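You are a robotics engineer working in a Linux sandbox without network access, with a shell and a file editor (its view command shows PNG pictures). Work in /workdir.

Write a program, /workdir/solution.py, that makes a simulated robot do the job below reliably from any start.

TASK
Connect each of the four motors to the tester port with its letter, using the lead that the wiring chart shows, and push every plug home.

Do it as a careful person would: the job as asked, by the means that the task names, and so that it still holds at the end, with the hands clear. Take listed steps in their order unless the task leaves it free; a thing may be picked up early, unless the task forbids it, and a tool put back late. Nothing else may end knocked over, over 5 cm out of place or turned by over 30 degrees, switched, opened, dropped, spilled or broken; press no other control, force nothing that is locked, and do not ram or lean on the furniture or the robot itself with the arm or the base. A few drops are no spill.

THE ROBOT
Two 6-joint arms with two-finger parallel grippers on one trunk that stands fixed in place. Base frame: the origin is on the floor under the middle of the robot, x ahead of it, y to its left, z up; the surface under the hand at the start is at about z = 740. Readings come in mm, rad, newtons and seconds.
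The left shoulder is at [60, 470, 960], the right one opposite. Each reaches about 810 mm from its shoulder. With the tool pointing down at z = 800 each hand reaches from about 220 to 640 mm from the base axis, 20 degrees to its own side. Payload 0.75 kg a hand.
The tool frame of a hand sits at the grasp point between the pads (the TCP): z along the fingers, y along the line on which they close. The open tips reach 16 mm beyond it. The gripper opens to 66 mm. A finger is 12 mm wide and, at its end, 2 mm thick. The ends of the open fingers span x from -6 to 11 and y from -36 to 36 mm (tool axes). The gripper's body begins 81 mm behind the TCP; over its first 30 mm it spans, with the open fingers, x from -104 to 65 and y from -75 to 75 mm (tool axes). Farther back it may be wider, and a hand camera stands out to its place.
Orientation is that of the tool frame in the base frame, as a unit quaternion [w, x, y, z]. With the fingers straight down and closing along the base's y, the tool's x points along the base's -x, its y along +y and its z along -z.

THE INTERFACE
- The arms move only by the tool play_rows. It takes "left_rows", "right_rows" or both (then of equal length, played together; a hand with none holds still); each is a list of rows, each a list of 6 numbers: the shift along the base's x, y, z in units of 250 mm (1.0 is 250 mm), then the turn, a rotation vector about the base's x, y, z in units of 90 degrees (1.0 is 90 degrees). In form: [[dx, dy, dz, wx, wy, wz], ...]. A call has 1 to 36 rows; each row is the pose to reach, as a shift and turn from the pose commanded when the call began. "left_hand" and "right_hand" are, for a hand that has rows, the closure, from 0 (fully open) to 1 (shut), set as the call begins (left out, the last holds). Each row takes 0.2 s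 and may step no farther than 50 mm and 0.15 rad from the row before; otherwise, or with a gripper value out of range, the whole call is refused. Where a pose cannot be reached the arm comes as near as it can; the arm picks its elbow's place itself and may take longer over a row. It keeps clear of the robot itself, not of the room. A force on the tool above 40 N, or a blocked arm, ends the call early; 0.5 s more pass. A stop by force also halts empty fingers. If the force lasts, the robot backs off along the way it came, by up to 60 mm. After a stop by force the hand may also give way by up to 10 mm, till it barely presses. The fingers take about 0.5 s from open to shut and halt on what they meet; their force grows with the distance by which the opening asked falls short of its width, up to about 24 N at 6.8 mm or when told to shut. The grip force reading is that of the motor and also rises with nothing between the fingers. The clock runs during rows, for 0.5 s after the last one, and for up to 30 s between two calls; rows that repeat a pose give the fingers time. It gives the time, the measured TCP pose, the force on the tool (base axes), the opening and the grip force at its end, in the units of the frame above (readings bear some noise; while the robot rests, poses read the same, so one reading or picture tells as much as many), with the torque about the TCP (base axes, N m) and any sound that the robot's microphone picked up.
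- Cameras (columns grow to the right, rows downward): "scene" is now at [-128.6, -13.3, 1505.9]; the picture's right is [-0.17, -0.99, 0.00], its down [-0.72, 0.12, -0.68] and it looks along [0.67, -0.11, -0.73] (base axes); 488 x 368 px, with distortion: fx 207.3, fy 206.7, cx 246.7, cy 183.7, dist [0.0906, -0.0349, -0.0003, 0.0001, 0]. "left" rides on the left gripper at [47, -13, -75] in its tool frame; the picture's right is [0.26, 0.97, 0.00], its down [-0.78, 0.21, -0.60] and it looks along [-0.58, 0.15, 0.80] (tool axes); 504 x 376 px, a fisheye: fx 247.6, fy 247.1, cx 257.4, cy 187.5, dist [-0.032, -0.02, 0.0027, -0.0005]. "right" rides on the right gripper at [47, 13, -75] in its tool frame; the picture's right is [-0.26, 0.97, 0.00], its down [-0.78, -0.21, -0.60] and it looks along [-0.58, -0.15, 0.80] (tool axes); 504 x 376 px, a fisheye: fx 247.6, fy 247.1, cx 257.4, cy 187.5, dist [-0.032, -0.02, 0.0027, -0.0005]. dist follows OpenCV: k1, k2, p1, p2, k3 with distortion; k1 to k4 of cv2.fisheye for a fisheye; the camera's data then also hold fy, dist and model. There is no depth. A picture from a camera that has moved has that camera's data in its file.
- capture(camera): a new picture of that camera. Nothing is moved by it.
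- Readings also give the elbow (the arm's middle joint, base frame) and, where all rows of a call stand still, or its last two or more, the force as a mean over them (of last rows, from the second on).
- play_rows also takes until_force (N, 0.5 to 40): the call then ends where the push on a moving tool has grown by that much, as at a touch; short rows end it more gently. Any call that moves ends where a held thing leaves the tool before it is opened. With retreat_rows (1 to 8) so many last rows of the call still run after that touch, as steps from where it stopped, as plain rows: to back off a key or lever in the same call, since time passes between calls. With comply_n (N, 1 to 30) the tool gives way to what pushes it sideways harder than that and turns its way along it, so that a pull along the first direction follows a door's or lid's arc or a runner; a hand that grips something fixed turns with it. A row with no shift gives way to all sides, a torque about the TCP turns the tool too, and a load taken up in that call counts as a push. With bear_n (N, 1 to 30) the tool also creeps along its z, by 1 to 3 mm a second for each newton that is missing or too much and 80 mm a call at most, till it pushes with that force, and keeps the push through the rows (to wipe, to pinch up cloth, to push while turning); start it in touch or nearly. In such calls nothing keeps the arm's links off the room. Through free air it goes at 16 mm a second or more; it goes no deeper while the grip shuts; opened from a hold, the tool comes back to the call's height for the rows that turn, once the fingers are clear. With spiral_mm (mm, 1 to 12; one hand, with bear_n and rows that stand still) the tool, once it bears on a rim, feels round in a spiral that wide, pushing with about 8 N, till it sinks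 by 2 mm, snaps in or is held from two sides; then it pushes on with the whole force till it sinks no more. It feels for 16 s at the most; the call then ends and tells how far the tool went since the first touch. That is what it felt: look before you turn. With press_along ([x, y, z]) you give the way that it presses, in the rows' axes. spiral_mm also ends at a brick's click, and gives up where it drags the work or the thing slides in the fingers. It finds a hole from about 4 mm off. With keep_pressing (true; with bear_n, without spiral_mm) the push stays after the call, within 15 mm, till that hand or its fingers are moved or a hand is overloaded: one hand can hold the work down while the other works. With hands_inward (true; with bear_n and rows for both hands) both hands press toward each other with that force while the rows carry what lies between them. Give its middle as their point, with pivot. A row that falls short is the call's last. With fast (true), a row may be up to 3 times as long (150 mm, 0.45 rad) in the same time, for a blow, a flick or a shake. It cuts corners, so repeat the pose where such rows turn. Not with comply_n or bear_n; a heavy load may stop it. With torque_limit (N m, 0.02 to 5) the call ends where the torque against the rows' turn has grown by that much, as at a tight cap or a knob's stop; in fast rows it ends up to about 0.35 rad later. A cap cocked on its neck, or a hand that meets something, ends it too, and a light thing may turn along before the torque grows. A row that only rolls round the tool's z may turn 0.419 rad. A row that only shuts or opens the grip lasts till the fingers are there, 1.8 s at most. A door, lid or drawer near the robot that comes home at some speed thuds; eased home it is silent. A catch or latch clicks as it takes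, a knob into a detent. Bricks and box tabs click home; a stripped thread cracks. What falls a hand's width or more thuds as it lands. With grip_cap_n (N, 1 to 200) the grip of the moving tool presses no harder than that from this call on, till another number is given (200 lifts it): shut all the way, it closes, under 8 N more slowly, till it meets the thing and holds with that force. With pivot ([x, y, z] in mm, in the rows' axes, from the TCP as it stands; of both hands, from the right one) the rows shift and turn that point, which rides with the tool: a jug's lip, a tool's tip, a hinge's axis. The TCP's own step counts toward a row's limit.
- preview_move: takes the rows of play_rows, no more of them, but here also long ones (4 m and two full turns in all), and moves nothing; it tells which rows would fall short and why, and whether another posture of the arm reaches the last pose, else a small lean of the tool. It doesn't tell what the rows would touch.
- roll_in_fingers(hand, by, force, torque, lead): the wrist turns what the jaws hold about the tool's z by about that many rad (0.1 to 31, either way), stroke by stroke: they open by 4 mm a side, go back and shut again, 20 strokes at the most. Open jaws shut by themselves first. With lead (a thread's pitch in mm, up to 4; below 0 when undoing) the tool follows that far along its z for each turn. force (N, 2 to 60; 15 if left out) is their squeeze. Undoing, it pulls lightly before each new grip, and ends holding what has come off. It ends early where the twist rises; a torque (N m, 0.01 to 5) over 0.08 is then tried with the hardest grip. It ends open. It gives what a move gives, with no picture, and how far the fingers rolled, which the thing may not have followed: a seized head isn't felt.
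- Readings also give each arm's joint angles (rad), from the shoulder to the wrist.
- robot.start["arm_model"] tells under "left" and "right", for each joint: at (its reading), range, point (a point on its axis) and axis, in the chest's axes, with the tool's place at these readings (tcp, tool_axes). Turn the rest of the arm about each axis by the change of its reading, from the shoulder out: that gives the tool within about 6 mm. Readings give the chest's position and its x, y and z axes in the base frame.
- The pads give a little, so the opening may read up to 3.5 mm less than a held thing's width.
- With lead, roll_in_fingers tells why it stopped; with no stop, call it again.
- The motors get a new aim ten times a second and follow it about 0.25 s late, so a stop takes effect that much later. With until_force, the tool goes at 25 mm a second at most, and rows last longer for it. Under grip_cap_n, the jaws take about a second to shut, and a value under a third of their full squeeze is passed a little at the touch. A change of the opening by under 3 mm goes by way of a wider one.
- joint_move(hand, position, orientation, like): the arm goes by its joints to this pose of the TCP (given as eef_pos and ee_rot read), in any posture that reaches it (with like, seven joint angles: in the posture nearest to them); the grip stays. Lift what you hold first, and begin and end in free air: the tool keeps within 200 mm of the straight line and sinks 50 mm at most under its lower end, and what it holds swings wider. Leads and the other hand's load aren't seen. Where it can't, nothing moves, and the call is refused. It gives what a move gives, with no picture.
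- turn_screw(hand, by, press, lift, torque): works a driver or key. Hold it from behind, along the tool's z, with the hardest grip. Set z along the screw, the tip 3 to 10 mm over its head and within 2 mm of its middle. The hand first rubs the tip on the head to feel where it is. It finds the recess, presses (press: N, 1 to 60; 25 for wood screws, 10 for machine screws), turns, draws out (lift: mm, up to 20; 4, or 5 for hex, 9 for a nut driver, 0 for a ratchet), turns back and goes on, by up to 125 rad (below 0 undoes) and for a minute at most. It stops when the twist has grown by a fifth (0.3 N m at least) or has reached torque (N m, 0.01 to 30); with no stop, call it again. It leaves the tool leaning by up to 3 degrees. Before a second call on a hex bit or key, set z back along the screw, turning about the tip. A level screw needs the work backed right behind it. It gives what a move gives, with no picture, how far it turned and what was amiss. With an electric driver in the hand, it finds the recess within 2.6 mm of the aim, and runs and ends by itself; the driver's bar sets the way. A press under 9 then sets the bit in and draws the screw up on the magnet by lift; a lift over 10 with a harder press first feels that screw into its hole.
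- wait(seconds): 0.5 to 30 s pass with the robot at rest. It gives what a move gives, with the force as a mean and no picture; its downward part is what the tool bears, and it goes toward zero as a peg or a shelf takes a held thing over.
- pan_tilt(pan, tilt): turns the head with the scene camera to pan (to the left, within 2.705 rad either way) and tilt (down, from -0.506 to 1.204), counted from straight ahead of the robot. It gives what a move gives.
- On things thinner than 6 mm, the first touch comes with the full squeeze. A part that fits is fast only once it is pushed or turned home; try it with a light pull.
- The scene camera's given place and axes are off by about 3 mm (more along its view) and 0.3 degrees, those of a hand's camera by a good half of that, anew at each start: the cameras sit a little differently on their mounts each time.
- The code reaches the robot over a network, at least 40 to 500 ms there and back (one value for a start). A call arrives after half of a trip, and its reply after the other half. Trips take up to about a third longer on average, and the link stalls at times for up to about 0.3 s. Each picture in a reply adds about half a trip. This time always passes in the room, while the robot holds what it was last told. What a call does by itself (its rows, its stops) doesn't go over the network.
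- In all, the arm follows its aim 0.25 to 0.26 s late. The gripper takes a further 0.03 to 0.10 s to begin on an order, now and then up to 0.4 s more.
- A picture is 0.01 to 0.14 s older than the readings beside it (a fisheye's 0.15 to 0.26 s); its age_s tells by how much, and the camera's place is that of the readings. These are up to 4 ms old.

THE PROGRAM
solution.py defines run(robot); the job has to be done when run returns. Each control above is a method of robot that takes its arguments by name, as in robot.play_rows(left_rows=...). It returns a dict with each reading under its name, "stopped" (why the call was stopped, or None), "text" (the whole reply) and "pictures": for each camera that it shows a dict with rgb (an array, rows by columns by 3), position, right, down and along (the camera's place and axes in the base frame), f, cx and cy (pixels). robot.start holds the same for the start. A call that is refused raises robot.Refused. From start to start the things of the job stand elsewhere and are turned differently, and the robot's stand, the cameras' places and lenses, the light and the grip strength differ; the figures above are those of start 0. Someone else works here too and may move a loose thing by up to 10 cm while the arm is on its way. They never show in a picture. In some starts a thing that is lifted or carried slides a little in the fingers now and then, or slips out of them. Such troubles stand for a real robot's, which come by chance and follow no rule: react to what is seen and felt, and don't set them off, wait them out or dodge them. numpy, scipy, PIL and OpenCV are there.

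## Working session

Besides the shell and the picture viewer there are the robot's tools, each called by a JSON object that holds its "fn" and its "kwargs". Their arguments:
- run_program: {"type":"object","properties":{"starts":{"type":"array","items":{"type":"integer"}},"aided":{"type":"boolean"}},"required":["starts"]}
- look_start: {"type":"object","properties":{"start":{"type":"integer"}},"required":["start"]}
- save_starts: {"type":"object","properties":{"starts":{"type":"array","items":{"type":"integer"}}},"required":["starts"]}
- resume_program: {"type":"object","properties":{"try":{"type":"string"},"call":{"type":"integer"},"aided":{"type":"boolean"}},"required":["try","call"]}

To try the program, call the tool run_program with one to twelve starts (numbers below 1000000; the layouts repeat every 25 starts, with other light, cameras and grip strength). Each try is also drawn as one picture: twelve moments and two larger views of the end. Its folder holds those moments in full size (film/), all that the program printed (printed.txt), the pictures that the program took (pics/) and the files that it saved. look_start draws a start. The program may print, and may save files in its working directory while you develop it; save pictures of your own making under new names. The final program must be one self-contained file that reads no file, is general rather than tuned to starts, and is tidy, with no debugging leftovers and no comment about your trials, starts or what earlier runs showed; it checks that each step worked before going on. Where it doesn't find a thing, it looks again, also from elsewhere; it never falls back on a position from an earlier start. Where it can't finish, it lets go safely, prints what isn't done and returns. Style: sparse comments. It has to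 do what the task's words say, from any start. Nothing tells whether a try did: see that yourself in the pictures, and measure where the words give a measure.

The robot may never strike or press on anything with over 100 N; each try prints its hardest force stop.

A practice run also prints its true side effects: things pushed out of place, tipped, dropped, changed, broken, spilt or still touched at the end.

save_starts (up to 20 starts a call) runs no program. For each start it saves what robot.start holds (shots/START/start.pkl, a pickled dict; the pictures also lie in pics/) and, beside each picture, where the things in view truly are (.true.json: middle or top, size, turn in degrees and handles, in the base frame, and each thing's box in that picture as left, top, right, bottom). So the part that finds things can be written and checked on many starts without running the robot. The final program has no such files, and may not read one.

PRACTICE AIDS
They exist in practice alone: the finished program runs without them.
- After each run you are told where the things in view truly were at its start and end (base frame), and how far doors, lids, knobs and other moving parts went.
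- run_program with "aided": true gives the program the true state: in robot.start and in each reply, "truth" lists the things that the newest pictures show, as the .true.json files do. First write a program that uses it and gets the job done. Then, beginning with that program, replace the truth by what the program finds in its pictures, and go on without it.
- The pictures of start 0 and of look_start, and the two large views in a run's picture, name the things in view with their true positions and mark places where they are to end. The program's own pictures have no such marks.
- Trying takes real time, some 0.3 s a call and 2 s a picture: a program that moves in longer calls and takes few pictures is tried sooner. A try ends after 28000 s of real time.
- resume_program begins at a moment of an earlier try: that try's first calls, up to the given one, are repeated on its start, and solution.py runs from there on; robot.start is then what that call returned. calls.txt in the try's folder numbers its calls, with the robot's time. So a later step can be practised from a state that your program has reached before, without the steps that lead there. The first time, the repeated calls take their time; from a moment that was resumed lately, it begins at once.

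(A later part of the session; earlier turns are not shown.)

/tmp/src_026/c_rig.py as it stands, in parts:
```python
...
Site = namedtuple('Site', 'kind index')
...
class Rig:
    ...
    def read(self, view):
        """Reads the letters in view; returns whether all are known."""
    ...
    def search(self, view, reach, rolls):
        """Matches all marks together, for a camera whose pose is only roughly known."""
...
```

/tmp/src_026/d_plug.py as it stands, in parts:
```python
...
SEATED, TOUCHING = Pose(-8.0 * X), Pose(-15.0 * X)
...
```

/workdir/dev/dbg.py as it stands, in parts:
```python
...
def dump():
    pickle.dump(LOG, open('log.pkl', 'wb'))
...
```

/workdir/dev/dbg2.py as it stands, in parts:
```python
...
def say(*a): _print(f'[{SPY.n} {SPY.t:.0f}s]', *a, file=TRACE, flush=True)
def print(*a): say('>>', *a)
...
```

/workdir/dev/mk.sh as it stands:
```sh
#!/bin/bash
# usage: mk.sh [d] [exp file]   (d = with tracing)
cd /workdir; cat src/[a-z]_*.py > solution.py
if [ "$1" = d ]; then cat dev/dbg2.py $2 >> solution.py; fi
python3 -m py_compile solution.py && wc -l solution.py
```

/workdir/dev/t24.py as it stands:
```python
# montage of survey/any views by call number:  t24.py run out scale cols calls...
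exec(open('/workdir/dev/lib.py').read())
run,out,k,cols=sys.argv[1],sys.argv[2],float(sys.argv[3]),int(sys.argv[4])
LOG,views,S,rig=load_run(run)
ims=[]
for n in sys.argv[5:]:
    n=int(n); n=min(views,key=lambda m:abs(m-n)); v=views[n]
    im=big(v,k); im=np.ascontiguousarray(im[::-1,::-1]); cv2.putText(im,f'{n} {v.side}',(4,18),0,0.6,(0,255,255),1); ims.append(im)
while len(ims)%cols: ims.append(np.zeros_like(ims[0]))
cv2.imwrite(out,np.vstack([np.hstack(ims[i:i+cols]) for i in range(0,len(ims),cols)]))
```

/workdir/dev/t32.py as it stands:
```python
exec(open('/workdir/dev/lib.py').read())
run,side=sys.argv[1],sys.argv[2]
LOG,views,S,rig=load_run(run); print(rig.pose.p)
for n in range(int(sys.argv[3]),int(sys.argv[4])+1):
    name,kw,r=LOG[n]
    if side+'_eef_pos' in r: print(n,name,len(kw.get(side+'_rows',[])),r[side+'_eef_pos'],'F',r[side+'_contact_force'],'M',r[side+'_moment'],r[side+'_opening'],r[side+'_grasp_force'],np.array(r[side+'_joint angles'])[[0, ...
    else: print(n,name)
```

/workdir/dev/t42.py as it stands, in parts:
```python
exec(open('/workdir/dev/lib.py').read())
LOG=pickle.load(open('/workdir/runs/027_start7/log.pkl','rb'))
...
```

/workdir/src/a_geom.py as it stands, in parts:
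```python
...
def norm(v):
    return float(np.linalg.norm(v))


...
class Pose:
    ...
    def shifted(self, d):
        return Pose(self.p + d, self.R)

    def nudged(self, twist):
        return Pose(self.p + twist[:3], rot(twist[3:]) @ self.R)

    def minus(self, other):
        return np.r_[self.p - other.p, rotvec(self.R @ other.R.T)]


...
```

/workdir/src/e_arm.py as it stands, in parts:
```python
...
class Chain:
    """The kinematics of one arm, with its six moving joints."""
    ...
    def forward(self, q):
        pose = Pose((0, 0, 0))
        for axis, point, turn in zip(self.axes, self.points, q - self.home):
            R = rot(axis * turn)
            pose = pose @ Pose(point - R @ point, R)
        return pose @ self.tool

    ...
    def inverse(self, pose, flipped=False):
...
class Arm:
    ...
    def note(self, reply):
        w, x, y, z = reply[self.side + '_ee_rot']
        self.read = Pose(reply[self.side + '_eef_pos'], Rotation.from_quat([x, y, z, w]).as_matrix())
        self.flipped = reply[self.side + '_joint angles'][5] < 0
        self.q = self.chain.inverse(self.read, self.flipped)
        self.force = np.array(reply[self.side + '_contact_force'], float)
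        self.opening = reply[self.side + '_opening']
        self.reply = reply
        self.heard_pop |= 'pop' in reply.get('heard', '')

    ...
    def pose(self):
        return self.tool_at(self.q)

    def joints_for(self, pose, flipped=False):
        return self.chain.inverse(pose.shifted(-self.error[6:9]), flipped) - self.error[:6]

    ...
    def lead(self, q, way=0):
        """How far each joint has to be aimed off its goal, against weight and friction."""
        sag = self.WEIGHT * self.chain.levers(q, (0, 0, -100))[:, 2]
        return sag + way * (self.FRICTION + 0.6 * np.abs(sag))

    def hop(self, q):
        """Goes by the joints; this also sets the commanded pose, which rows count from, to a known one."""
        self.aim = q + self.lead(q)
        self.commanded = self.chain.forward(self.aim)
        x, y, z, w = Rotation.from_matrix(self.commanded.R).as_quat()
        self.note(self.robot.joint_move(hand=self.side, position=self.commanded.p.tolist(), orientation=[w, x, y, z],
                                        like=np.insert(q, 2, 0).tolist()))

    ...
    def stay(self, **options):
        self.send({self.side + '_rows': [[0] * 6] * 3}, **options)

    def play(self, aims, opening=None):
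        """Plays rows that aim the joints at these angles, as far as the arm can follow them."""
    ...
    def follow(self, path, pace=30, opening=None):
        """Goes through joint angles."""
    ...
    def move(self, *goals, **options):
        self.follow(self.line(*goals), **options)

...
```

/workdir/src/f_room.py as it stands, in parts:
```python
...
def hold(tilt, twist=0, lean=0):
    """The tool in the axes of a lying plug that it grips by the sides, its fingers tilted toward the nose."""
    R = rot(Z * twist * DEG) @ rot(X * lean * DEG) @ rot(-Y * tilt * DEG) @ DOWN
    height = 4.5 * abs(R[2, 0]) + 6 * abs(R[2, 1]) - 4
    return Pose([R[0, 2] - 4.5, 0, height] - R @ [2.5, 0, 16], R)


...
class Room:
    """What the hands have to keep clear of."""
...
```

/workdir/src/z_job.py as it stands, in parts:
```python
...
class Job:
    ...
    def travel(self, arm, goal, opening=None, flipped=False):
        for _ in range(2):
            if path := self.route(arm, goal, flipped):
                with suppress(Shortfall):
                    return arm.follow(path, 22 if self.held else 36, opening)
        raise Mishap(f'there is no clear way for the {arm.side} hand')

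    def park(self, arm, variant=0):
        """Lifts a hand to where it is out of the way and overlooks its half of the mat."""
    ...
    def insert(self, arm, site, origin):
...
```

View /tmp/v.png

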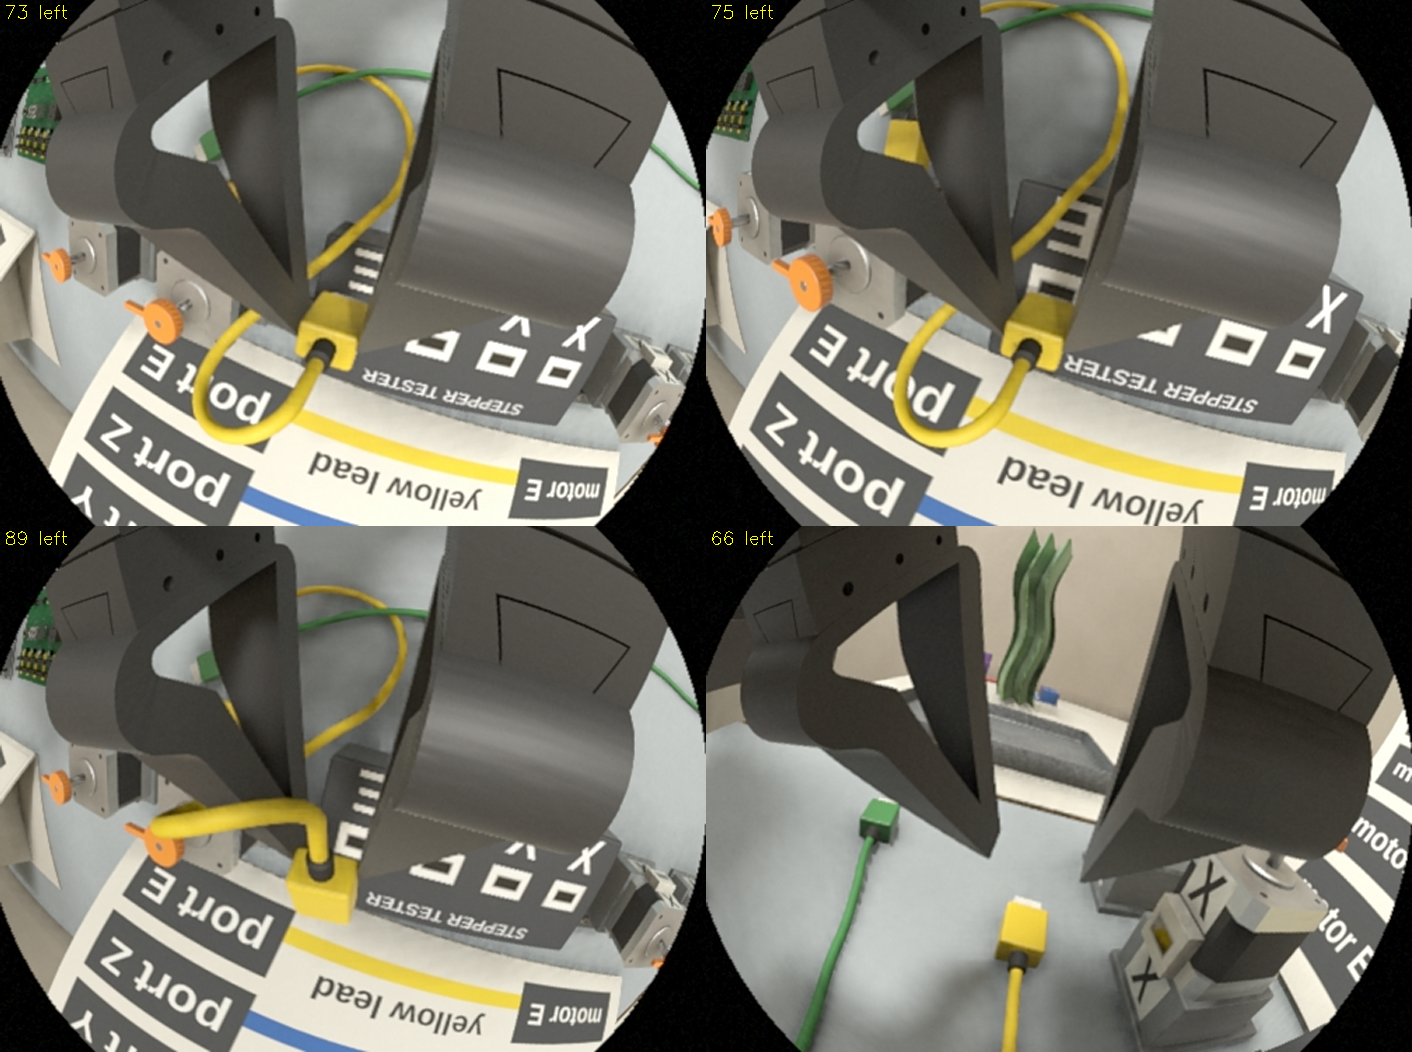

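```bash
cd /workdir && python3 dev/t24.py 036_start16 /tmp/v.png 1.2 2 192 199 201 214; ls runs/036_start16 runs/036_start16/film | tr '\n' ' '
```

```text
runs/036_start16: calls.txt film film.png log.pkl pics printed.txt solution.py state.pkl trace.txt views.pkl  runs/036_start16/film: 00_0s.png 01_48s.png 02_104s.png 03_151s.png 04_255s.png 05_420s.png 06_663s.png 07_866s.png 08_1077s.png 09_1263s.png 10_1575s.png 11_1871s.png 
```

View /tmp/v.png

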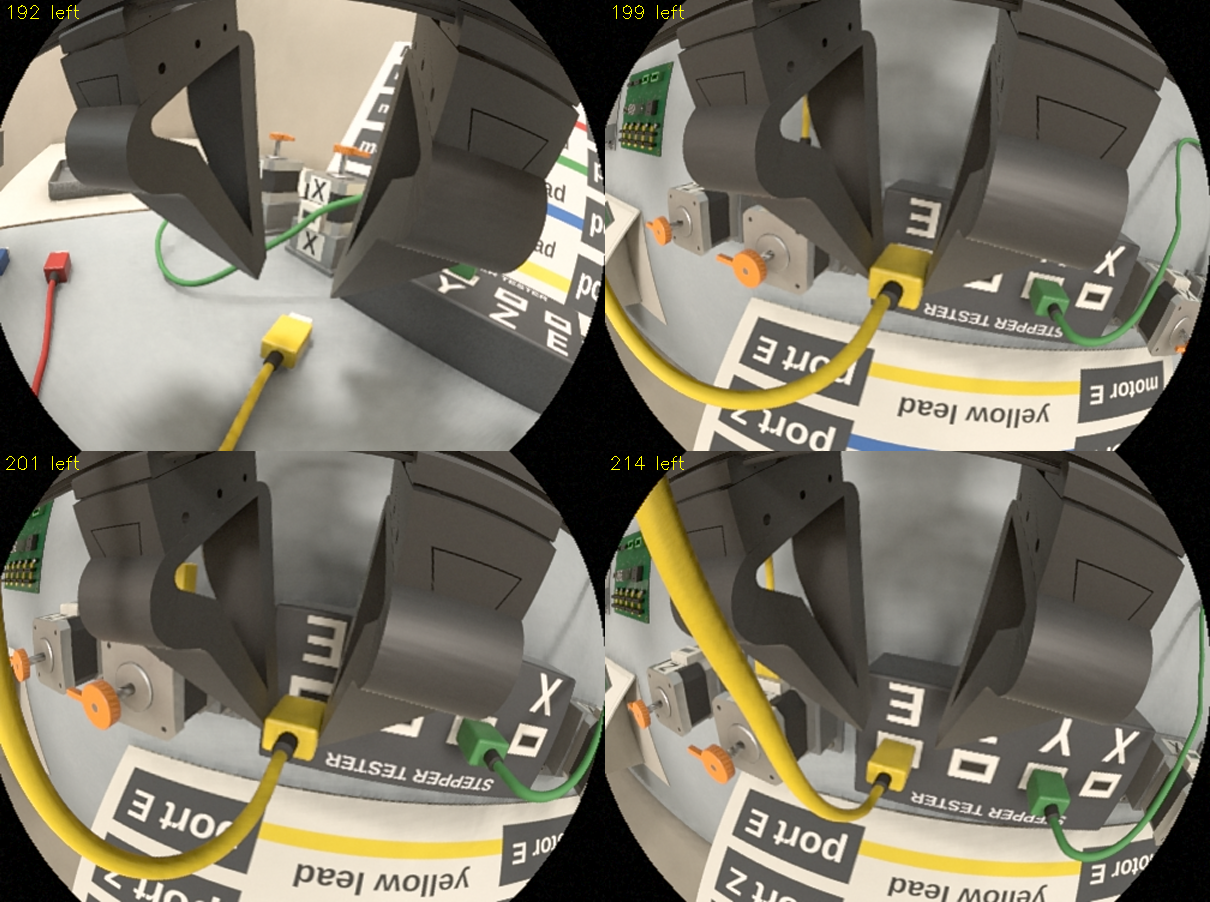

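```bash
cd /workdir && cat > dev/t43.py <<'EOF'
import re,sys,glob,collections
import numpy as np
rows=[]
for pat in sys.argv[1:]:
  for d in sorted(glob.glob(f'/workdir/runs/{pat}*')):
    step=None; ap=None; prev=''
    for l in open(d+'/trace.txt'):
        m=re.match(r'\[(\d+) (\d+)s\] (.*)',l)
        if not m: continue
        n,t,x=m.groups(); x=x.strip()
        if x.startswith('STEP'):
            k=re.match(r'STEP (\w)\w+ (\w*) *\[.*?\] (\w)\w+ \((.*?)\) (\w+ ?\w?)',x); step=(k[3].upper(),k[5],k[4]); tries=0
        if x.startswith('approach'):
            k=re.match(r'approach \[(.*?)\] \[(.*?)\]',x); ap=([float(v) for v in k[1].split(',') if v.strip()],np.array(k[2].split(),float))
        if 'since the first touch' in x and prev.startswith('approach'):
            went=np.array(re.search(r'touch: \[(.*?)\]',x)[1].split(','),float); tries+=1
            rows.append((d[-11:],n,*step,tries,ap,went,'snap' in x))
        prev=x
g=collections.defaultdict(list)
for r in rows: g[r[2],r[3]].append(r)
for k in sorted(g,key=lambda k:k[::-1]):
    v=g[k]; print(k,len(v),'miss',sum(not r[-1] for r in v),'approaches',round(np.mean([len(r[6][0]) for r in v]),1),'last>0.5:',sum(r[6][0][-1]>0.5 for r in v),'went',np.median([r[7] for r in v if r[-1]],0).round(1))
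for r in rows:
    if not r[-1]: print(*r[:6],r[6][0],r[6][1],r[7])
EOF
python3 dev/t43.py 033 036
```

```text
('R', 'motor E') 25 miss 7 approaches 3.8 last>0.5: 9 went [ 7.2 -0.8  0.2]
('L', 'motor X') 19 miss 2 approaches 3.4 last>0.5: 6 went [6.9 0.7 0.4]
('L', 'motor Y') 17 miss 1 approaches 3.5 last>0.5: 6 went [6.8 0.5 0.3]
('R', 'motor Z') 19 miss 3 approaches 3.6 last>0.5: 5 went [ 7.2 -0.6  0.3]
('L', 'port E') 6 miss 1 approaches 3.3 last>0.5: 2 went [-1.3  1.5 -7.7]
('R', 'port E') 9 miss 0 approaches 2.9 last>0.5: 2 went [-2.2 -1.6 -7.8]
('L', 'port X') 15 miss 3 approaches 4.5 last>0.5: 8 went [-1.3  1.6 -7.6]
('R', 'port X') 3 miss 0 approaches 5.0 last>0.5: 2 went [ 0.3 -1.2 -7.4]
('L', 'port Y') 14 miss 1 approaches 3.9 last>0.5: 6 went [-2.2  2.3 -8.1]
('R', 'port Y') 3 miss 0 approaches 4.3 last>0.5: 2 went [-0.5 -1.  -6.6]
('L', 'port Z') 5 miss 0 approaches 4.2 last>0.5: 3 went [-2.2  1.9 -7.9]
('R', 'port Z') 12 miss 1 approaches 3.5 last>0.5: 1 went [-1.3 -3.1 -8.2]
/033_start2 102 R motor E 35, 0, 0 1 [1.1, 0.8, 0.3] [-0.4  0.  -0.3] [ 0.3  0.  -3.2]
/033_start2 116 R motor E 35, 0, 0 2 [1.4, 0.9, 0.9, 0.3] [-0.1  0.2 -0.2] [ 0.9 -0.4 -0.8]
/033_start2 276 L port X 36, 0, 0 1 [1.3, 0.5, 0.7, 0.1] [-0.   0.1 -0.7] [ 1.8  0.5 -0.3]
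/033_start2 319 R motor Z 35, 0, 0 1 [2.1, 0.5, 0.2] [ 0.4 -0.   0.2] [ 0.2 -1.5 -0.7]
/033_start2 335 R motor Z 35, 0, 0 2 [1.9, 0.8, 0.6, 0.9, 1.1] [-0.3  1.  -0.2] [ 0.   0.4 -1.4]
036_start10 288 R port Z 36, 0, 0 1 [0.3] [0.2 0.2 1.1] [ 3.6 -4.4 -0.8]
036_start11 86 L port E 36, -8, -9 1 [2.2, 2.4, 2.7, 0.9, 1.7] [1.2 1.2 0. ] [-15.7  -2.5 -21.4]
036_start13 228 L motor X 20, 0, 0 1 [1.9, 1.4, 1.1, 1.3, 2.0] [ 0.4  1.3 -1.6] [ 6.  -5.  -5.6]
036_start13 238 L motor X 20, 0, 0 2 [2.5, 0.1] [-0.2 -0.1 -0.1] [ 5.5 -0.9 -9.3]
036_start13 327 R motor E 35, 0, 0 1 [0.8, 1.3, 1.0, 1.3, 1.2] [ 0.2  0.1 -1.2] [11.9 -4.4  0. ]
036_start14 287 R motor Z 35, 0, 0 1 [1.5, 0.5, 1.4, 0.6, 0.4] [ 0.8 -0.2  0.3] [ 0.4 -0.1 -1.1]
036_start16 108 L port Y 36, 0, 0 1 [2.6, 2.5, 0.6, 0.5, 1.3] [-0.3 -1.2  0.8] [-2.7  3.4 -2.9]
036_start16 146 R motor E 35, 0, 0 1 [0.9, 0.4] [-0.4 -0.2 -0.3] [ 0.3 -1.5 -2.4]
036_start16 679 R motor E 35, 0, 0 1 [1.9, 0.3] [0.1 0.  0.3] [ 0.4 -0.7 -1.3]
036_start17 110 R motor E 35, 8, 9 1 [1.8, 1.0, 0.9, 1.8, 1.8] [0.2 1.5 1. ] [ 0.4 -1.2 -2.3]
036_start18 64 L motor Y 35, 0, 0 1 [1.5, 2.2, 1.6, 0.8, 0.4] [-0.7  0.1 -0.3] [ 0.5 -1.3 -1.4]
036_start18 157 L port X 36, 0, 0 1 [1.4, 1.5, 0.4] [ 0.1 -0.4 -0.5] [ 0.7  0.7 -0.5]
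036_start19 314 L port X 36, 0, 0 1 [1.7, 0.5, 1.3, 0.7, 1.2] [-0.8 -0.9  0.1] [-2.4  3.6 -5.1]
/036_start3 197 R motor E 35, 0, 0 1 [0.0] [-1.4 -0.   0. ] [ 0.6 -1.  -0.4]
```

```bash
cd /workdir && cat > dev/x6.py <<'EOF'
def _run(robot):
    job = Job(robot); job.rig = Rig(Pose((541.7, -11, 740))); job.room = Room(job.rig)
    for a in job.arms: job.park(a)
    rng = np.random.default_rng(1); res = []
    def A(arm, q, back):
        back = np.sign(back) * np.maximum(np.abs(back), arm.FRICTION / 0.45)
        arm.follow([q + back], 12); arm.follow([q], 4)
    def geo(k, fr):
        def f(arm, q, back):
            back = np.sign(back) * np.maximum(np.abs(back), arm.FRICTION * k); w = np.sign(back)
            aims = [q + back + arm.lead(q, w)] * 2 + [q + back * t + arm.lead(q, -0.9 * w) for t in fr]
            arm.play(aims)
        return f
    def D(arm, q, back):
        aims = []
        for i, a in enumerate(np.linspace(2.2, 0.3, 8)): aims += [q + arm.lead(q, np.sign(back) * a * (-1) ** i)] * 2
        arm.play(aims + [q + arm.lead(q)])
    S = dict(A=A, B=geo(2.2, 0.55 ** np.arange(1, 8) - 0.55 ** 7), C=geo(4.5, 0.62 ** np.arange(1, 11) - 0.62 ** 10), L=geo(3, np.linspace(1, 0, 17)[1:] ** 1.5), D=D)
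    for arm in job.arms:
        for site in [Site('motor', i) for i in ((0, 1) if arm.sign > 0 else (3, 2))] + [Site('port', i) for i in ((0, 2) if arm.sign > 0 else (3, 1))]:
            mouth = job.rig.mouth(site); grip = hold(35); axis = mouth.R[:, 0]
            base = (mouth @ TOUCHING @ grip).shifted(Z * 75)
            job.travel(arm, base.shifted(-20 * axis))
            for rep in range(4):
                for name, f in S.items():
                    goal = base.shifted(rng.uniform(-4, 4, 3))
                    arm.move(goal.shifted(-5.5 * axis + rng.normal(size=3)), pace=12)
                    q = arm.joints_for(goal); back = arm.joints_for(goal.shifted(-9 * axis)) - q; trim = np.zeros(6); out = []
                    for i in range(3):
                        f(arm, q + trim, back); m = arm.pose.p - goal.p
                        out.append((arm.q - q, norm(m - axis * (m @ axis)), trim.copy())); trim += 0.8 * (q - arm.q)
                    res.append((arm.side, site.kind, site.index, name, np.sign(back), out))
        job.park(arm)
    pickle.dump(res, open('res.pkl', 'wb'))
EOF
dev/mk.sh d dev/x6.py
```

```text
1756 solution.py
```

{"fn": "run_program", "kwargs": {"starts": [11]}}

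```text
start 11: the program ran to its end; ended at 479 s after 213 calls; force stops 0; side effects: none; picture: runs/037_start11/film.png
truly, at the start (base frame, mm): blue motor lead middle [311.0, 38.0, 743.0]; blue motor plug middle [282.0, 227.0, 746.0], turned 1.0 degrees; blue motor plug middle [352.0, -149.0, 746.0], turned -170.0 degrees; red motor lead middle [269.0, 18.0, 744.0]; red motor plug middle [338.0, 191.0, 746.0], turned -34.0 degrees; red motor plug middle [283.0, -164.0, 746.0], turned -157.0 degrees; yellow motor lead middle [454.0, 52.0, 743.0]; yellow motor plug middle [473.0, 242.0, 746.0], turned -2.0 degrees; yellow motor plug middle [436.0, -139.0, 746.0], turned 175.0 degrees; green motor lead middle [442.0, 114.0, 744.0]; green motor plug middle [401.0, 301.0, 746.0], turned 6.0 degrees; green motor plug middle [487.0, -72.0, 746.0], turned -171.0 degrees; towel tray middle [440.0, 555.0, 752.0], turned -90.0 degrees; control board middle [455.0, -335.0, 750.0], turned -93.0 degrees; fan bridge middle [305.0, -370.0, 750.0], turned -87.0 degrees; wiring chart middle [703.0, 81.0, 873.0], turned -95.0 degrees
truly, at the end (base frame, mm): blue motor lead middle [311.0, 38.0, 743.0]; blue motor plug middle [282.0, 227.0, 746.0], turned 1.0 degrees; blue motor plug middle [352.0, -149.0, 746.0], turned -170.0 degrees; red motor lead middle [269.0, 18.0, 744.0]; red motor plug middle [338.0, 191.0, 746.0], turned -34.0 degrees; red motor plug middle [283.0, -164.0, 746.0], turned -157.0 degrees; yellow motor lead middle [454.0, 52.0, 743.0]; yellow motor plug middle [473.0, 242.0, 746.0], turned -2.0 degrees; yellow motor plug middle [436.0, -139.0, 746.0], turned 175.0 degrees; green motor lead middle [442.0, 114.0, 744.0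]; green motor plug middle [401.0, 301.0, 746.0], turned 6.0 degrees; green motor plug middle [487.0, -72.0, 746.0], turned -171.0 degrees; wiring chart middle [703.0, 81.0, 873.0], turned -95.0 degrees; control board middle [455.0, -335.0, 750.0], turned -93.0 degrees; fan bridge middle [305.0, -370.0, 750.0], turned -87.0 degrees; leaflet middle [684.0, -540.0, 873.0], turned -90.0 degrees
CRASH
```

```bash
cd /workdir && tail -3 runs/037_start11/trace.txt; cat > dev/t44.py <<'EOF'
import pickle,numpy as np,sys
np.set_printoptions(suppress=True,linewidth=170,precision=2)
res=pickle.load(open(f'/workdir/runs/{sys.argv[1]}/res.pkl','rb'))
for name in sorted({r[3] for r in res}):
    R=[r for r in res if r[3]==name]; lat=np.array([[o[1] for o in r[5]] for r in R])
    raw=np.array([[(o[0]-o[2]) for o in r[5]] for r in R])*1e3
    sg=np.array([r[4] for r in R])
    print(name,'rms lateral',np.sqrt((lat**2).mean(0)),'p<.5',(lat<.5).mean(0),'max',lat.max(0),'| scatter',np.sqrt(raw.var(1,ddof=1).mean(0)),'bias',-(raw.mean(1)*sg).mean(0))
EOF
python3 dev/t44.py 037_start11
```

```text
solmod.Mishap: row 3 steps farther than a row can; nothing moved

[212 479s] END cpu 2Traceback (most recent call last):
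  File "/workdir/dev/t44.py", line 3, in <module>
    res=pickle.load(open(f'/workdir/runs/{sys.argv[1]}/res.pkl','rb'))
                    ~~~~^^^^^^^^^^^^^^^^^^^^^^^^^^^^^^^^^^^^^^^^^^^^^
FileNotFoundError: [Errno 2] No such file or directory: '/workdir/runs/037_start11/res.pkl'
```

```bash
cd /workdir && tail -22 runs/037_start11/trace.txt | head -14 | cut -c1-150; python3 dev/t32.py 036_start11 left 1 1 >/dev/null; python3 - <<'EOF'
import pickle
L=pickle.load(open('/workdir/runs/037_start11/log.pkl','rb'))
for n in (210,211,212): print(L[n][0], L[n][2]['left_joint angles'], L[n][2]['left_eef_pos'])
EOF
```

```text
Refused: row 3 steps farther than a row can; nothing moved

The above exception was the direct cause of the following exception:

Traceback (most recent call last):
  File "solution.py", line 1717, in run
    _run(SPY)
    ~~~~^^^^^
  File "solution.py", line 1752, in _run
    f(arm, q + trim, back); m = arm.pose.p - goal.p
    ~^^^^^^^^^^^^^^^^^^^^^
  File "solution.py", line 1739, in D
    arm.play(aims + [q + arm.lead(q)])
    ~~~~~~~~^^^^^^^^^^^^^^^^^^^^^^^^^^
play_rows [0.953, 0.796, 0.0, 1.237, -1.143, 0.829, -1.478] [527.2, 43.8, 878.3]
play_rows [0.955, 0.792, 0.0, 1.243, -1.155, 0.813, -1.47] [526.7, 40.4, 879.8]
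play_rows [0.944, 0.794, 0.0, 1.251, -1.152, 0.813, -1.473] [529.4, 47.4, 875.6]
```

```bash
cd /workdir && python3 - <<'EOF'
s=open('dev/x6.py').read()
s=s.replace("np.linspace(2.2, 0.3, 8)): aims += [q + arm.lead(q, np.sign(back) * a * (-1) ** i)] * 2","np.linspace(1.5, 0.3, 7)): aims += [q + arm.lead(q)] + [q + arm.lead(q, np.sign(back) * a * (-1) ** i)] * 2")
s=s.replace("aims = [q + back + arm.lead(q, w)] * 2 + [","aims = [q + back / 2 + arm.lead(q)] + [q + back + arm.lead(q, w)] * 2 + [q + back + arm.lead(q)] + [")
s=s.replace("        job.park(arm)\n    pickle","            pickle.dump(res, open('res.pkl', 'wb'))\n        job.park(arm)\n    pickle")
open('dev/x6.py','w').write(s)
EOF
dev/mk.sh d dev/x6.py
```

```text
1757 solution.py
```

{"fn": "run_program", "kwargs": {"starts": [11]}}

```text
start 11: the program ran to its end; ended at 1926 s after 752 calls; force stops 0; side effects: none; picture: runs/038_start11/film.png
truly, at the start (base frame, mm): blue motor lead middle [311.0, 38.0, 743.0]; blue motor plug middle [282.0, 227.0, 746.0], turned 1.0 degrees; blue motor plug middle [352.0, -149.0, 746.0], turned -170.0 degrees; red motor lead middle [269.0, 18.0, 744.0]; red motor plug middle [338.0, 191.0, 746.0], turned -34.0 degrees; red motor plug middle [283.0, -164.0, 746.0], turned -157.0 degrees; yellow motor lead middle [454.0, 52.0, 743.0]; yellow motor plug middle [473.0, 242.0, 746.0], turned -2.0 degrees; yellow motor plug middle [436.0, -139.0, 746.0], turned 175.0 degrees; green motor lead middle [442.0, 114.0, 744.0]; green motor plug middle [401.0, 301.0, 746.0], turned 6.0 degrees; green motor plug middle [487.0, -72.0, 746.0], turned -171.0 degrees; towel tray middle [440.0, 555.0, 752.0], turned -90.0 degrees; control board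 middle [455.0, -335.0, 750.0], turned -93.0 degrees; fan bridge middle [305.0, -370.0, 750.0], turned -87.0 degrees; wiring chart middle [703.0, 81.0, 873.0], turned -95.0 degrees
truly, at the end (base frame, mm): blue motor lead middle [311.0, 38.0, 743.0]; blue motor plug middle [282.0, 227.0, 746.0], turned 1.0 degrees; blue motor plug middle [352.0, -149.0, 746.0], turned -170.0 degrees; red motor lead middle [269.0, 18.0, 744.0]; red motor plug middle [338.0, 191.0, 746.0], turned -34.0 degrees; red motor plug middle [283.0, -164.0, 746.0], turned -157.0 degrees; yellow motor lead middle [454.0, 52.0, 743.0]; yellow motor plug middle [473.0, 242.0, 746.0], turned -2.0 degrees; yellow motor plug middle [436.0, -139.0, 746.0], turned 175.0 degrees; green motor lead middle [442.0, 114.0, 744.0]; green motor plug middle [401.0, 301.0, 746.0], turned 6.0 degrees; green motor plug middle [487.0, -72.0, 746.0], turned -171.0 degrees; control board middle [455.0, -335.0, 750.0], turned -93.0 degrees; fan bridge middle [305.0, -370.0, 750.0], turned -87.0 degrees; wiring chart middle [703.0, 81.0, 873.0], turned -95.0 degrees; towel tray middle [440.0, 555.0, 752.0], turned -90.0 degrees
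```

```bash
cd /workdir && tail -3 runs/038_start11/trace.txt; python3 dev/t44.py 038_start11
```

```text
[752 1926s] END cpu 7
A rms lateral [1.33 1.31 1.43] p<.5 [0.09 0.16 0.19] max [2.72 3.76 3.18] | scatter [1.27 3.   5.83 4.24 3.69 5.27] bias [ 0.   -2.51  4.6   4.9   1.84  4.19]
B rms lateral [1.63 1.12 1.07] p<.5 [0.   0.25 0.12] max [2.46 3.59 2.15] | scatter [1.31 2.77 5.17 4.89 3.31 5.66] bias [-0.1  -2.12  6.03  4.76  1.76  4.03]
C rms lateral [1.42 0.96 0.93] p<.5 [0.09 0.22 0.31] max [2.4  1.98 1.74] | scatter [1.15 2.2  3.79 3.11 3.62 3.99] bias [ 0.48 -1.14  5.94  5.55  0.94  4.52]
D rms lateral [1.3  1.66 1.76] p<.5 [0.09 0.16 0.06] max [2.58 2.97 3.81] | scatter [1.31 2.68 4.77 4.82 2.89 6.06] bias [-0.1  -2.76  3.09  2.63  1.81  4.  ]
L rms lateral [1.65 0.83 0.91] p<.5 [0.   0.34 0.34] max [3.21 1.8  1.92] | scatter [1.24 2.23 3.74 4.67 3.27 5.73] bias [-0.03 -2.    6.89  5.37  2.59  4.43]
```

```bash
cd /workdir && cat > dev/t45.py <<'EOF'
import pickle,numpy as np,sys
np.set_printoptions(suppress=True,linewidth=200,precision=1)
res=pickle.load(open(f'/workdir/runs/{sys.argv[1]}/res.pkl','rb'))
for key in (('left','motor',0),('right','port',3)):
  for name in sys.argv[2]:
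    for r in res:
        if r[:3]==key and r[3]==name: print(*r[:4],r[4].astype(int),*[f'{(o[0]-o[2])*1e3} {o[1]:.1f}' for o in r[5]])
EOF
python3 dev/t45.py 038_start11 AL
```

```text
left motor 0 A [ 1 -1  1 -1 -1  1] [ 0.1  0.3 -2.9  3.8 -1.2 -7.3] 1.2 [ 0.5 -4.6  1.5 -1.2 -0.8  4. ] 1.5 [-0.6  0.9 -4.4  5.8  1.8 -4.7] 1.1
left motor 0 A [ 1 -1  1 -1 -1  1] [ 0.1 -0.5 -3.8  4.2  2.4 -0.7] 1.3 [ 1.2 -0.9  1.5 -6.4 -1.1 10.1] 0.6 [ 0.3 -1.4 -1.2  0.8  1.2  2.2] 0.5
left motor 0 A [ 1 -1  1 -1 -1  1] [ 1.  -1.9 -2.1  1.1 -1.7  4. ] 2.1 [ 0.1 -1.3  2.2 -0.3 -4.8  3.3] 1.3 [ 0.5 -2.7 -4.2  8.6  3.8 -5.2] 1.8
left motor 0 A [ 1 -1  1 -1 -1  1] [ 1.  -0.9 -1.4  4.1  4.3  2.2] 0.6 [-0.9 -0.7 -1.9  6.3 -1.9 -5.1] 0.6 [ 2.3  0.6 -0.3  4.3 -0.2  2.8] 1.2
left motor 0 L [ 1 -1  1 -1 -1  1] [-1.1 -2.2 -2.1  9.9 -1.3 -5.2] 1.5 [ 0.7 -1.3 -2.2  5.9  1.6 -1.8] 0.2 [-1.  -3.5 -0.7  6.7  0.7 -4. ] 0.9
left motor 0 L [ 1 -1  1 -1 -1  1] [ -1.3  -1.3  -7.1  12.2   5.2 -10. ] 2.2 [-1.6 -2.9 -0.7 10.2  0.2 -7. ] 0.7 [ 0.1 -2.7  4.  -8.7 -2.8  9.4] 0.7
left motor 0 L [ 1 -1  1 -1 -1  1] [-0.3 -2.  -1.1  9.9  2.4 -5.4] 0.7 [-0.8 -1.5 -2.7  8.5  3.9 -8.4] 0.5 [-0.3 -2.3  1.6  1.2 -2.4  3.1] 0.4
left motor 0 L [ 1 -1  1 -1 -1  1] [ 0.4 -3.7  1.9 -1.  -4.2  4.2] 1.6 [ 0.9 -2.8  2.3  0.2 -2.2  7.1] 0.4 [  2.4   1.9   0.4 -15.2   1.3  21.8] 1.0
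right port 3 A [ 1 -1 -1  1  1 -1] [ 0.7 -1.5  1.7  5.6 -0.3 -8. ] 0.9 [-1.9  1.4  3.3 -8.4 -6.2 10.8] 1.4 [ 0.2 -2.6  3.6 -3.  -0.9  3.5] 0.7
right port 3 A [ 0 -1 -1  1  1 -1] [-1.3 -2.1  5.4 -4.7 -4.8  3.9] 0.6 [-1.  -1.1  4.  -2.4 -5.   5.1] 0.3 [ -0.1  -1.8  11.7 -17.3  -9.8  20.4] 0.6
right port 3 A [ 1 -1 -1  1  1 -1] [  0.1   0.    5.4 -10.7  -5.7  11.4] 0.4 [-0.2  0.4 -0.5 -5.1 -3.2  3.5] 0.8 [ 1.5  0.9  1.1 -6.8 -0.6 10.7] 0.7
right port 3 A [ 0 -1 -1  1  1 -1] [ 0.5 -0.2  4.5 -2.5 -2.2  3.1] 0.8 [ 0.6 -3.1  7.8 -8.7 -5.8 12.8] 0.4 [ -0.2  -6.8  15.8 -12.1  -4.5  13.1] 2.0
right port 3 L [ 0 -1 -1  1  1 -1] [-2.2  1.4  0.3 -0.  -1.7 -2.8] 1.1 [-2.3 -1.7  5.8 -7.5 -3.1  7.4] 0.7 [ -2.3   1.7   8.6 -13.2  -5.1  10.4] 0.5
right port 3 L [ 1 -1 -1  1  1 -1] [  1.1  -2.2  12.  -17.2  -4.   18.6] 1.3 [ 0.6 -0.6  4.  -3.7 -2.7  4.5] 0.7 [-0.1  0.5  3.4 -2.8 -0.1 -2.5] 0.7
right port 3 L [ 1 -1 -1  1  1 -1] [  1.8  -0.8   8.9 -11.8   0.   12.1] 1.4 [ -0.4  -1.6  13.  -15.7  -4.9  12.8] 0.9 [-0.6 -1.1  8.9 -6.6 -5.   2.8] 0.4
right port 3 L [ 0 -1 -1  1  1 -1] [-1.4  0.7 11.3 -5.7 -3.4  7.5] 2.5 [-0.4 -2.   9.9 -4.  -4.   8.5] 0.7 [  0.4  -2.5  13.  -13.1  -2.9  16.6] 0.2
```

```bash
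cd /workdir && cat > dev/t46.py <<'EOF'
exec(open('/workdir/dev/lib.py').read())
np.set_printoptions(precision=1,linewidth=200)
LOG=pickle.load(open('/workdir/runs/038_start11/log.pkl','rb'))
side='left'; ch=Chain(LOG[0][2],side); cmd=None; D=[]
for n in range(0,370):
    name,kw,r=LOG[n]
    if name=='joint_move' and kw['hand']==side:
        w,x,y,z=kw['orientation']; cmd=Pose(kw['position'],Rotation.from_quat([x,y,z,w]).as_matrix())
    if name=='play_rows' and side+'_rows' in kw:
        rows=np.array(kw[side+'_rows'])*np.repeat([250,np.pi/2],3); cmd=cmd.nudged(rows[-1])
        w,x,y,z=r[side+'_ee_rot']; read=Pose(r[side+'_eef_pos'],Rotation.from_quat([x,y,z,w]).as_matrix())
        q=np.array(r[side+'_joint angles'])[Chain.USED]; qi=ch.inverse(read); aim=ch.inverse(cmd)
        D.append(np.r_[(qi-q)*1e3,ch.forward(q).minus(read)*[1,1,1,1e3,1e3,1e3]])
        if 14<n<44: print(n,len(rows),'ik-read',(qi-q)*1e3,'read-aim',(q-aim)*1e3,'fk-read',D[-1][6:],r[side+'_contact_force'])
D=np.array(D); print(D.mean(0),D.std(0))
EOF
python3 dev/t46.py
```

```text
15 11 ik-read [-1.  -1.9  1.6 -0.7  1.3 -0.1] read-aim [ 2.7  5.2 14.9  8.5 -3.6 -5.3] fk-read [-0.  -1.  -0.4 -1.4  0.2 -1.2] [-2.9, 3.4, 0.2]
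16 11 ik-read [ 0.4 -0.3  0.4 -1.3  1.1  1.5] read-aim [ 2.8  5.6 14.7  2.4 -5.4  1. ] fk-read [ 0.1 -0.1 -0.  -0.9  0.3 -0.7] [-3.4, 2.8, 0.9]
17 1 ik-read [-0.9 -0.9  2.6 -4.  -0.8  3.7] read-aim [-3.8 30.4  0.6  7.6 -0.2 -6.3] fk-read [ 0.  -0.9  0.2 -0.8  0.9 -1. ] [4.3, -3.6, -3.0]
18 14 ik-read [ 0.1  1.1  0.7  1.1  0.3 -2.1] read-aim [ 1.3  4.  11.7  7.1 -3.5 -3.3] fk-read [ 0.4 -0.2  0.9 -2.  -2.   1. ] [-3.7, 4.2, 1.1]
19 14 ik-read [-0.2 -0.4 -0.5  1.7  0.5  0.1] read-aim [ 0.7  2.3 14.8  4.7 -8.3 -2. ] fk-read [-0.1 -0.  -0.2  1.2 -0.3 -1.5] [-4.3, 2.5, 0.5]
20 14 ik-read [-0.9 -0.9 -0.5  2.   0.2 -3.1] read-aim [ 0.9  6.6  8.6  7.7 -0.1 -7.5] fk-read [-0.3 -0.2 -0.5  0.3  0.   0.4] [-3.6, 2.1, 0.6]
21 1 ik-read [-0.5 -0.9  2.2 -4.3 -2.1  4.1] read-aim [-0.2 32.8 -0.2 -4.2 -1.2  0.6] fk-read [-0.1 -0.4 -0.   0.5  1.8 -0. ] [3.5, -4.3, -2.6]
22 20 ik-read [-1.  -1.2  0.5  0.4 -0.2 -0.7] read-aim [ 2.   4.9 13.5  8.1 -4.4 -2.7] fk-read [-0.2 -0.4 -0.4  0.5  0.3 -0.6] [-4.3, 3.9, 0.7]
23 20 ik-read [-0.3  0.5  0.2 -0.5  1.8  1.9] read-aim [ 3.1  4.1 13.8  5.  -3.5 -1.9] fk-read [ 0.  -0.5  0.4 -1.  -0.7 -2.6] [-2.8, 1.4, 0.6]
24 20 ik-read [ 0.7 -1.1  1.1 -2.   1.7  0.8] read-aim [ 0.4  3.5 14.4  7.4 -4.4 -3. ] fk-read [ 0.3 -0.3 -0.2 -2.2  0.5  0.3] [-2.7, 2.3, 0.7]
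25 1 ik-read [ 1.2  0.4 -1.3  0.3  1.1 -2.4] read-aim [ 2.4 32.   1.1  8.   6.  -0.5] fk-read [ 0.1  0.6 -0.1 -1.5  0.2  2.4] [3.9, -4.1, -2.5]
26 22 ik-read [-0.  -2.1 -0.4  0.6  2.1 -1.6] read-aim [ 2.1 15.9 13.5  0.1 -3.1  3.4] fk-read [-0.1 -0.2 -1.1 -0.6  1.  -0.2] [-0.1, 0.2, -0.5]
27 22 ik-read [-0.5 -1.   1.8 -1.4 -0.6 -0.6] read-aim [ 0.8 16.8  8.9 -3.   0.5  4.7] fk-read [ 0.1 -0.5  0.  -1.3  0.3  1.2] [-0.7, 1.2, -1.8]
28 22 ik-read [-0.3 -2.3  2.3 -0.8 -0.8 -0.1] read-aim [ 0.8 19.5  0.8 -0.3  3.   1.9] fk-read [ 0.2 -0.4 -0.5  0.1  0.7  0.7] [3.1, -1.9, 0.0]
29 1 ik-read [ 0.9 -1.   0.8  0.6  0.3 -1.6] read-aim [-4.5 30.2  3.5  3.2 -3.9  2.6] fk-read [ 0.4  0.2 -0.2 -0.7 -0.2  1.7] [3.7, -3.4, -2.7]
30 1 ik-read [-1.6 -1.5  0.1  3.6 -0.6 -4.6] read-aim [-1.7 33.3 -0.6  5.3  7.6 -1.3] fk-read [-0.2 -0.4 -0.5  0.8 -0.7  0.2] [4.2, -3.9, -2.1]
31 3 ik-read [-1.  -0.2  0.7 -2.3 -0.7  0.5] read-aim [ 3.2  5.7 11.8  5.2 -0.2  0.6] fk-read [-0.3 -0.5 -0.  -0.8  1.1  0.4] [-4.3, 3.2, 1.1]
32 1 ik-read [ 0.3 -0.5  0.5 -0.8  3.   0.8] read-aim [-0.7 25.9  3.4  6.7  5.5 -0.8] fk-read [ 0.2 -0.6 -0.  -2.4 -0.2 -1.5] [4.4, -4.3, -2.1]
33 3 ik-read [ 0.1 -0.2  0.9 -2.2 -0.1  1.8] read-aim [ 3.2  5.2 16.7 -5.5 -4.3 10.1] fk-read [ 0.  -0.2  0.1 -0.7  0.6  0. ] [-3.9, 3.1, -0.4]
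34 1 ik-read [ 0.3 -1.7  2.4 -1.3 -1.1  0.9] read-aim [-2.8 35.5 -6.   2.9  9.1  0.7] fk-read [ 0.4 -0.2 -0.2  0.2  0.5  0.9] [4.3, -4.3, -2.3]
35 2 ik-read [ 0.3 -0.2  1.7 -1.2 -1.3  1.4] read-aim [ 2.1  4.8 13.3  0.7 -0.7  2.6] fk-read [ 0.3  0.   0.4  0.2 -0.1  0.7] [-4.7, 2.2, 1.3]
36 1 ik-read [ 0.2 -0.4  0.7 -0.6 -0.7 -0.9] read-aim [-6.1 -0.4  9.1  2.  -0.3 -0.8] fk-read [ 0.1  0.1 -0.  -0.5  0.3  1.8] [0.6, -0.5, 2.3]
37 11 ik-read [ 0.3 -0.  -0.3 -1.7  0.8  1.7] read-aim [ 2.   6.7  8.5 11.4  1.  -7.3] fk-read [-0.1  0.  -0.2 -0.5  0.9 -0.5] [-4.1, 3.4, 0.4]
38 11 ik-read [ 1.4 -1.8  0.3 -2.5  1.1  5.1] read-aim [ 0.2  6.1 16.1  2.1 -8.9 -2.2] fk-read [ 0.1  0.4 -0.9  1.6  2.2 -1.8] [-3.4, 2.5, 0.3]
39 11 ik-read [-0.3 -1.5  1.1  0.6 -2.  -0.8] read-aim [  3.6   2.3  19.4 -11.1  -3.7  13.4] fk-read [ 0.   0.1 -0.4  1.7  0.5  1. ] [-4.2, 2.6, 0.7]
40 1 ik-read [-0.5 -1.   2.4 -0.5 -2.2 -0. ] read-aim [-6.7 29.   3.9 -1.   0.9  0.3] fk-read [ 0.3 -0.3  0.2  0.6 -0.2  1.1] [4.2, -3.7, -2.6]
41 14 ik-read [ 0.4 -1.1 -0.1  1.1  1.4 -0.8] read-aim [  1.2   4.1  16.9  -1.4 -10.8   4.8] fk-read [ 0.1  0.  -0.4 -0.1 -0.  -0.4] [-3.7, 2.2, -0.1]
42 14 ik-read [-0.8 -2.   2.5 -1.4 -0.5 -0.6] read-aim [ 3.8  5.7 12.4 -0.6 -1.8  6.5] fk-read [ 0.1 -0.7 -0.2 -1.2  0.5  0.8] [-3.1, 3.3, 0.3]
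43 14 ik-read [ 0.1 -0.5  0.4  0.2 -0.8 -0.3] read-aim [-0.2  5.8 13.  -4.8 -0.   6.4] fk-read [ 0.   0.2 -0.1  0.7  0.2  0.7] [-3.3, 2.9, 1.8]
[ 0.1 -0.7  0.7 -0.2  0.1  0.1  0.1 -0.1 -0.2 -0.2  0.1  0.1] [0.7 0.9 1.7 1.7 1.5 1.8 0.3 0.3 0.4 1.1 1.  1.2]
```

```bash
cd /workdir && cat > dev/x7.py <<'EOF'
def _run(robot):
    job = Job(robot); job.rig = Rig(Pose((541.7, -11, 740))); job.room = Room(job.rig)
    for a in job.arms: job.park(a)
    arm = job.arms[0]; mouth = job.rig.mouth(Site('motor', 1)); axis = mouth.R[:, 0]
    goal = (mouth @ TOUCHING @ hold(35)).shifted(Z * 75); job.travel(arm, goal)
    q = arm.joints_for(goal); back = arm.joints_for(goal.shifted(-9 * axis)) - q; back = np.sign(back) * np.maximum(np.abs(back), arm.FRICTION * 3); w = np.sign(back)
    def J(): return np.array(arm.reply['left_joint angles'])[Chain.USED]
    def show(name, f, n=10):
        out = []
        for i in range(n): f(); out.append(np.r_[(J() - q) * 1e3, arm.pose.p - goal.p, arm.chain.forward(J()).p - goal.p])
        out = np.array(out); say(name, 'mean', out.mean(0), 'std', (out.std(0) * 10).round())
        if name in ('rows', 'stay', 'wait'): [say('   ', o) for o in out[:5]]
    def rows(n, hold=0):
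        arm.play([q + back + arm.lead(q, w)] * 2); arm.play([q + back * t + arm.lead(q, -0.9 * w) for t in np.linspace(1, 0, n + 1)[1:]] + [q + arm.lead(q, -0.9 * w)] * hold)
    def hop(aim):
        arm.aim = aim; arm.commanded = arm.chain.forward(aim); x, y, z, ww = Rotation.from_matrix(arm.commanded.R).as_quat()
        arm.note(robot.joint_move(hand='left', position=arm.commanded.p.tolist(), orientation=[ww, x, y, z], like=np.insert(q, 2, 0).tolist()))
    show('rows', lambda: rows(3))
    show('stay', lambda: arm.stay())
    show('wait', lambda: arm.note(robot.wait(seconds=0.5)))
    show('rows12', lambda: rows(12))
    show('rows3+8', lambda: rows(3, 8))
    show('hop', lambda: (hop(q + back + arm.lead(q, w)), hop(q + arm.lead(q, -0.9 * w))))
    show('hop2', lambda: (hop(q + back + arm.lead(q, w)), hop(q + 0.3 * back + arm.lead(q, -0.9 * w)), hop(q + arm.lead(q, -0.9 * w))))
    show('hopstay', lambda: hop(q + arm.lead(q, -0.9 * w)))
EOF
dev/mk.sh d dev/x7.py
```

```text
1747 solution.py
```

{"fn": "run_program", "kwargs": {"starts": [11]}}

```text
start 11: the program ran to its end; ended at 191 s after 145 calls; force stops 0; side effects: none; picture: runs/039_start11/film.png
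truly, at the start (base frame, mm): blue motor lead middle [311.0, 38.0, 743.0]; blue motor plug middle [282.0, 227.0, 746.0], turned 1.0 degrees; blue motor plug middle [352.0, -149.0, 746.0], turned -170.0 degrees; red motor lead middle [269.0, 18.0, 744.0]; red motor plug middle [338.0, 191.0, 746.0], turned -34.0 degrees; red motor plug middle [283.0, -164.0, 746.0], turned -157.0 degrees; yellow motor lead middle [454.0, 52.0, 743.0]; yellow motor plug middle [473.0, 242.0, 746.0], turned -2.0 degrees; yellow motor plug middle [436.0, -139.0, 746.0], turned 175.0 degrees; green motor lead middle [442.0, 114.0, 744.0]; green motor plug middle [401.0, 301.0, 746.0], turned 6.0 degrees; green motor plug middle [487.0, -72.0, 746.0], turned -171.0 degrees; towel tray middle [440.0, 555.0, 752.0], turned -90.0 degrees; control board middle [455.0, -335.0, 750.0], turned -93.0 degrees; fan bridge middle [305.0, -370.0, 750.0], turned -87.0 degrees; wiring chart middle [703.0, 81.0, 873.0], turned -95.0 degrees
truly, at the end (base frame, mm): blue motor lead middle [311.0, 38.0, 743.0]; blue motor plug middle [282.0, 227.0, 746.0], turned 1.0 degrees; blue motor plug middle [352.0, -149.0, 746.0], turned -170.0 degrees; red motor lead middle [269.0, 18.0, 744.0]; red motor plug middle [338.0, 191.0, 746.0], turned -34.0 degrees; red motor plug middle [283.0, -164.0, 746.0], turned -157.0 degrees; yellow motor lead middle [454.0, 52.0, 743.0]; yellow motor plug middle [473.0, 242.0, 746.0], turned -2.0 degrees; yellow motor plug middle [436.0, -139.0, 746.0], turned 175.0 degrees; green motor lead middle [442.0, 114.0, 744.0]; green motor plug middle [401.0, 301.0, 746.0], turned 6.0 degrees; green motor plug middle [487.0, -72.0, 746.0], turned -171.0 degrees; wiring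 chart middle [703.0, 81.0, 873.0], turned -95.0 degrees; control board middle [455.0, -335.0, 750.0], turned -93.0 degrees; fan bridge middle [305.0, -370.0, 750.0], turned -87.0 degrees; leaflet middle [684.0, -540.0, 873.0], turned -90.0 degrees
```

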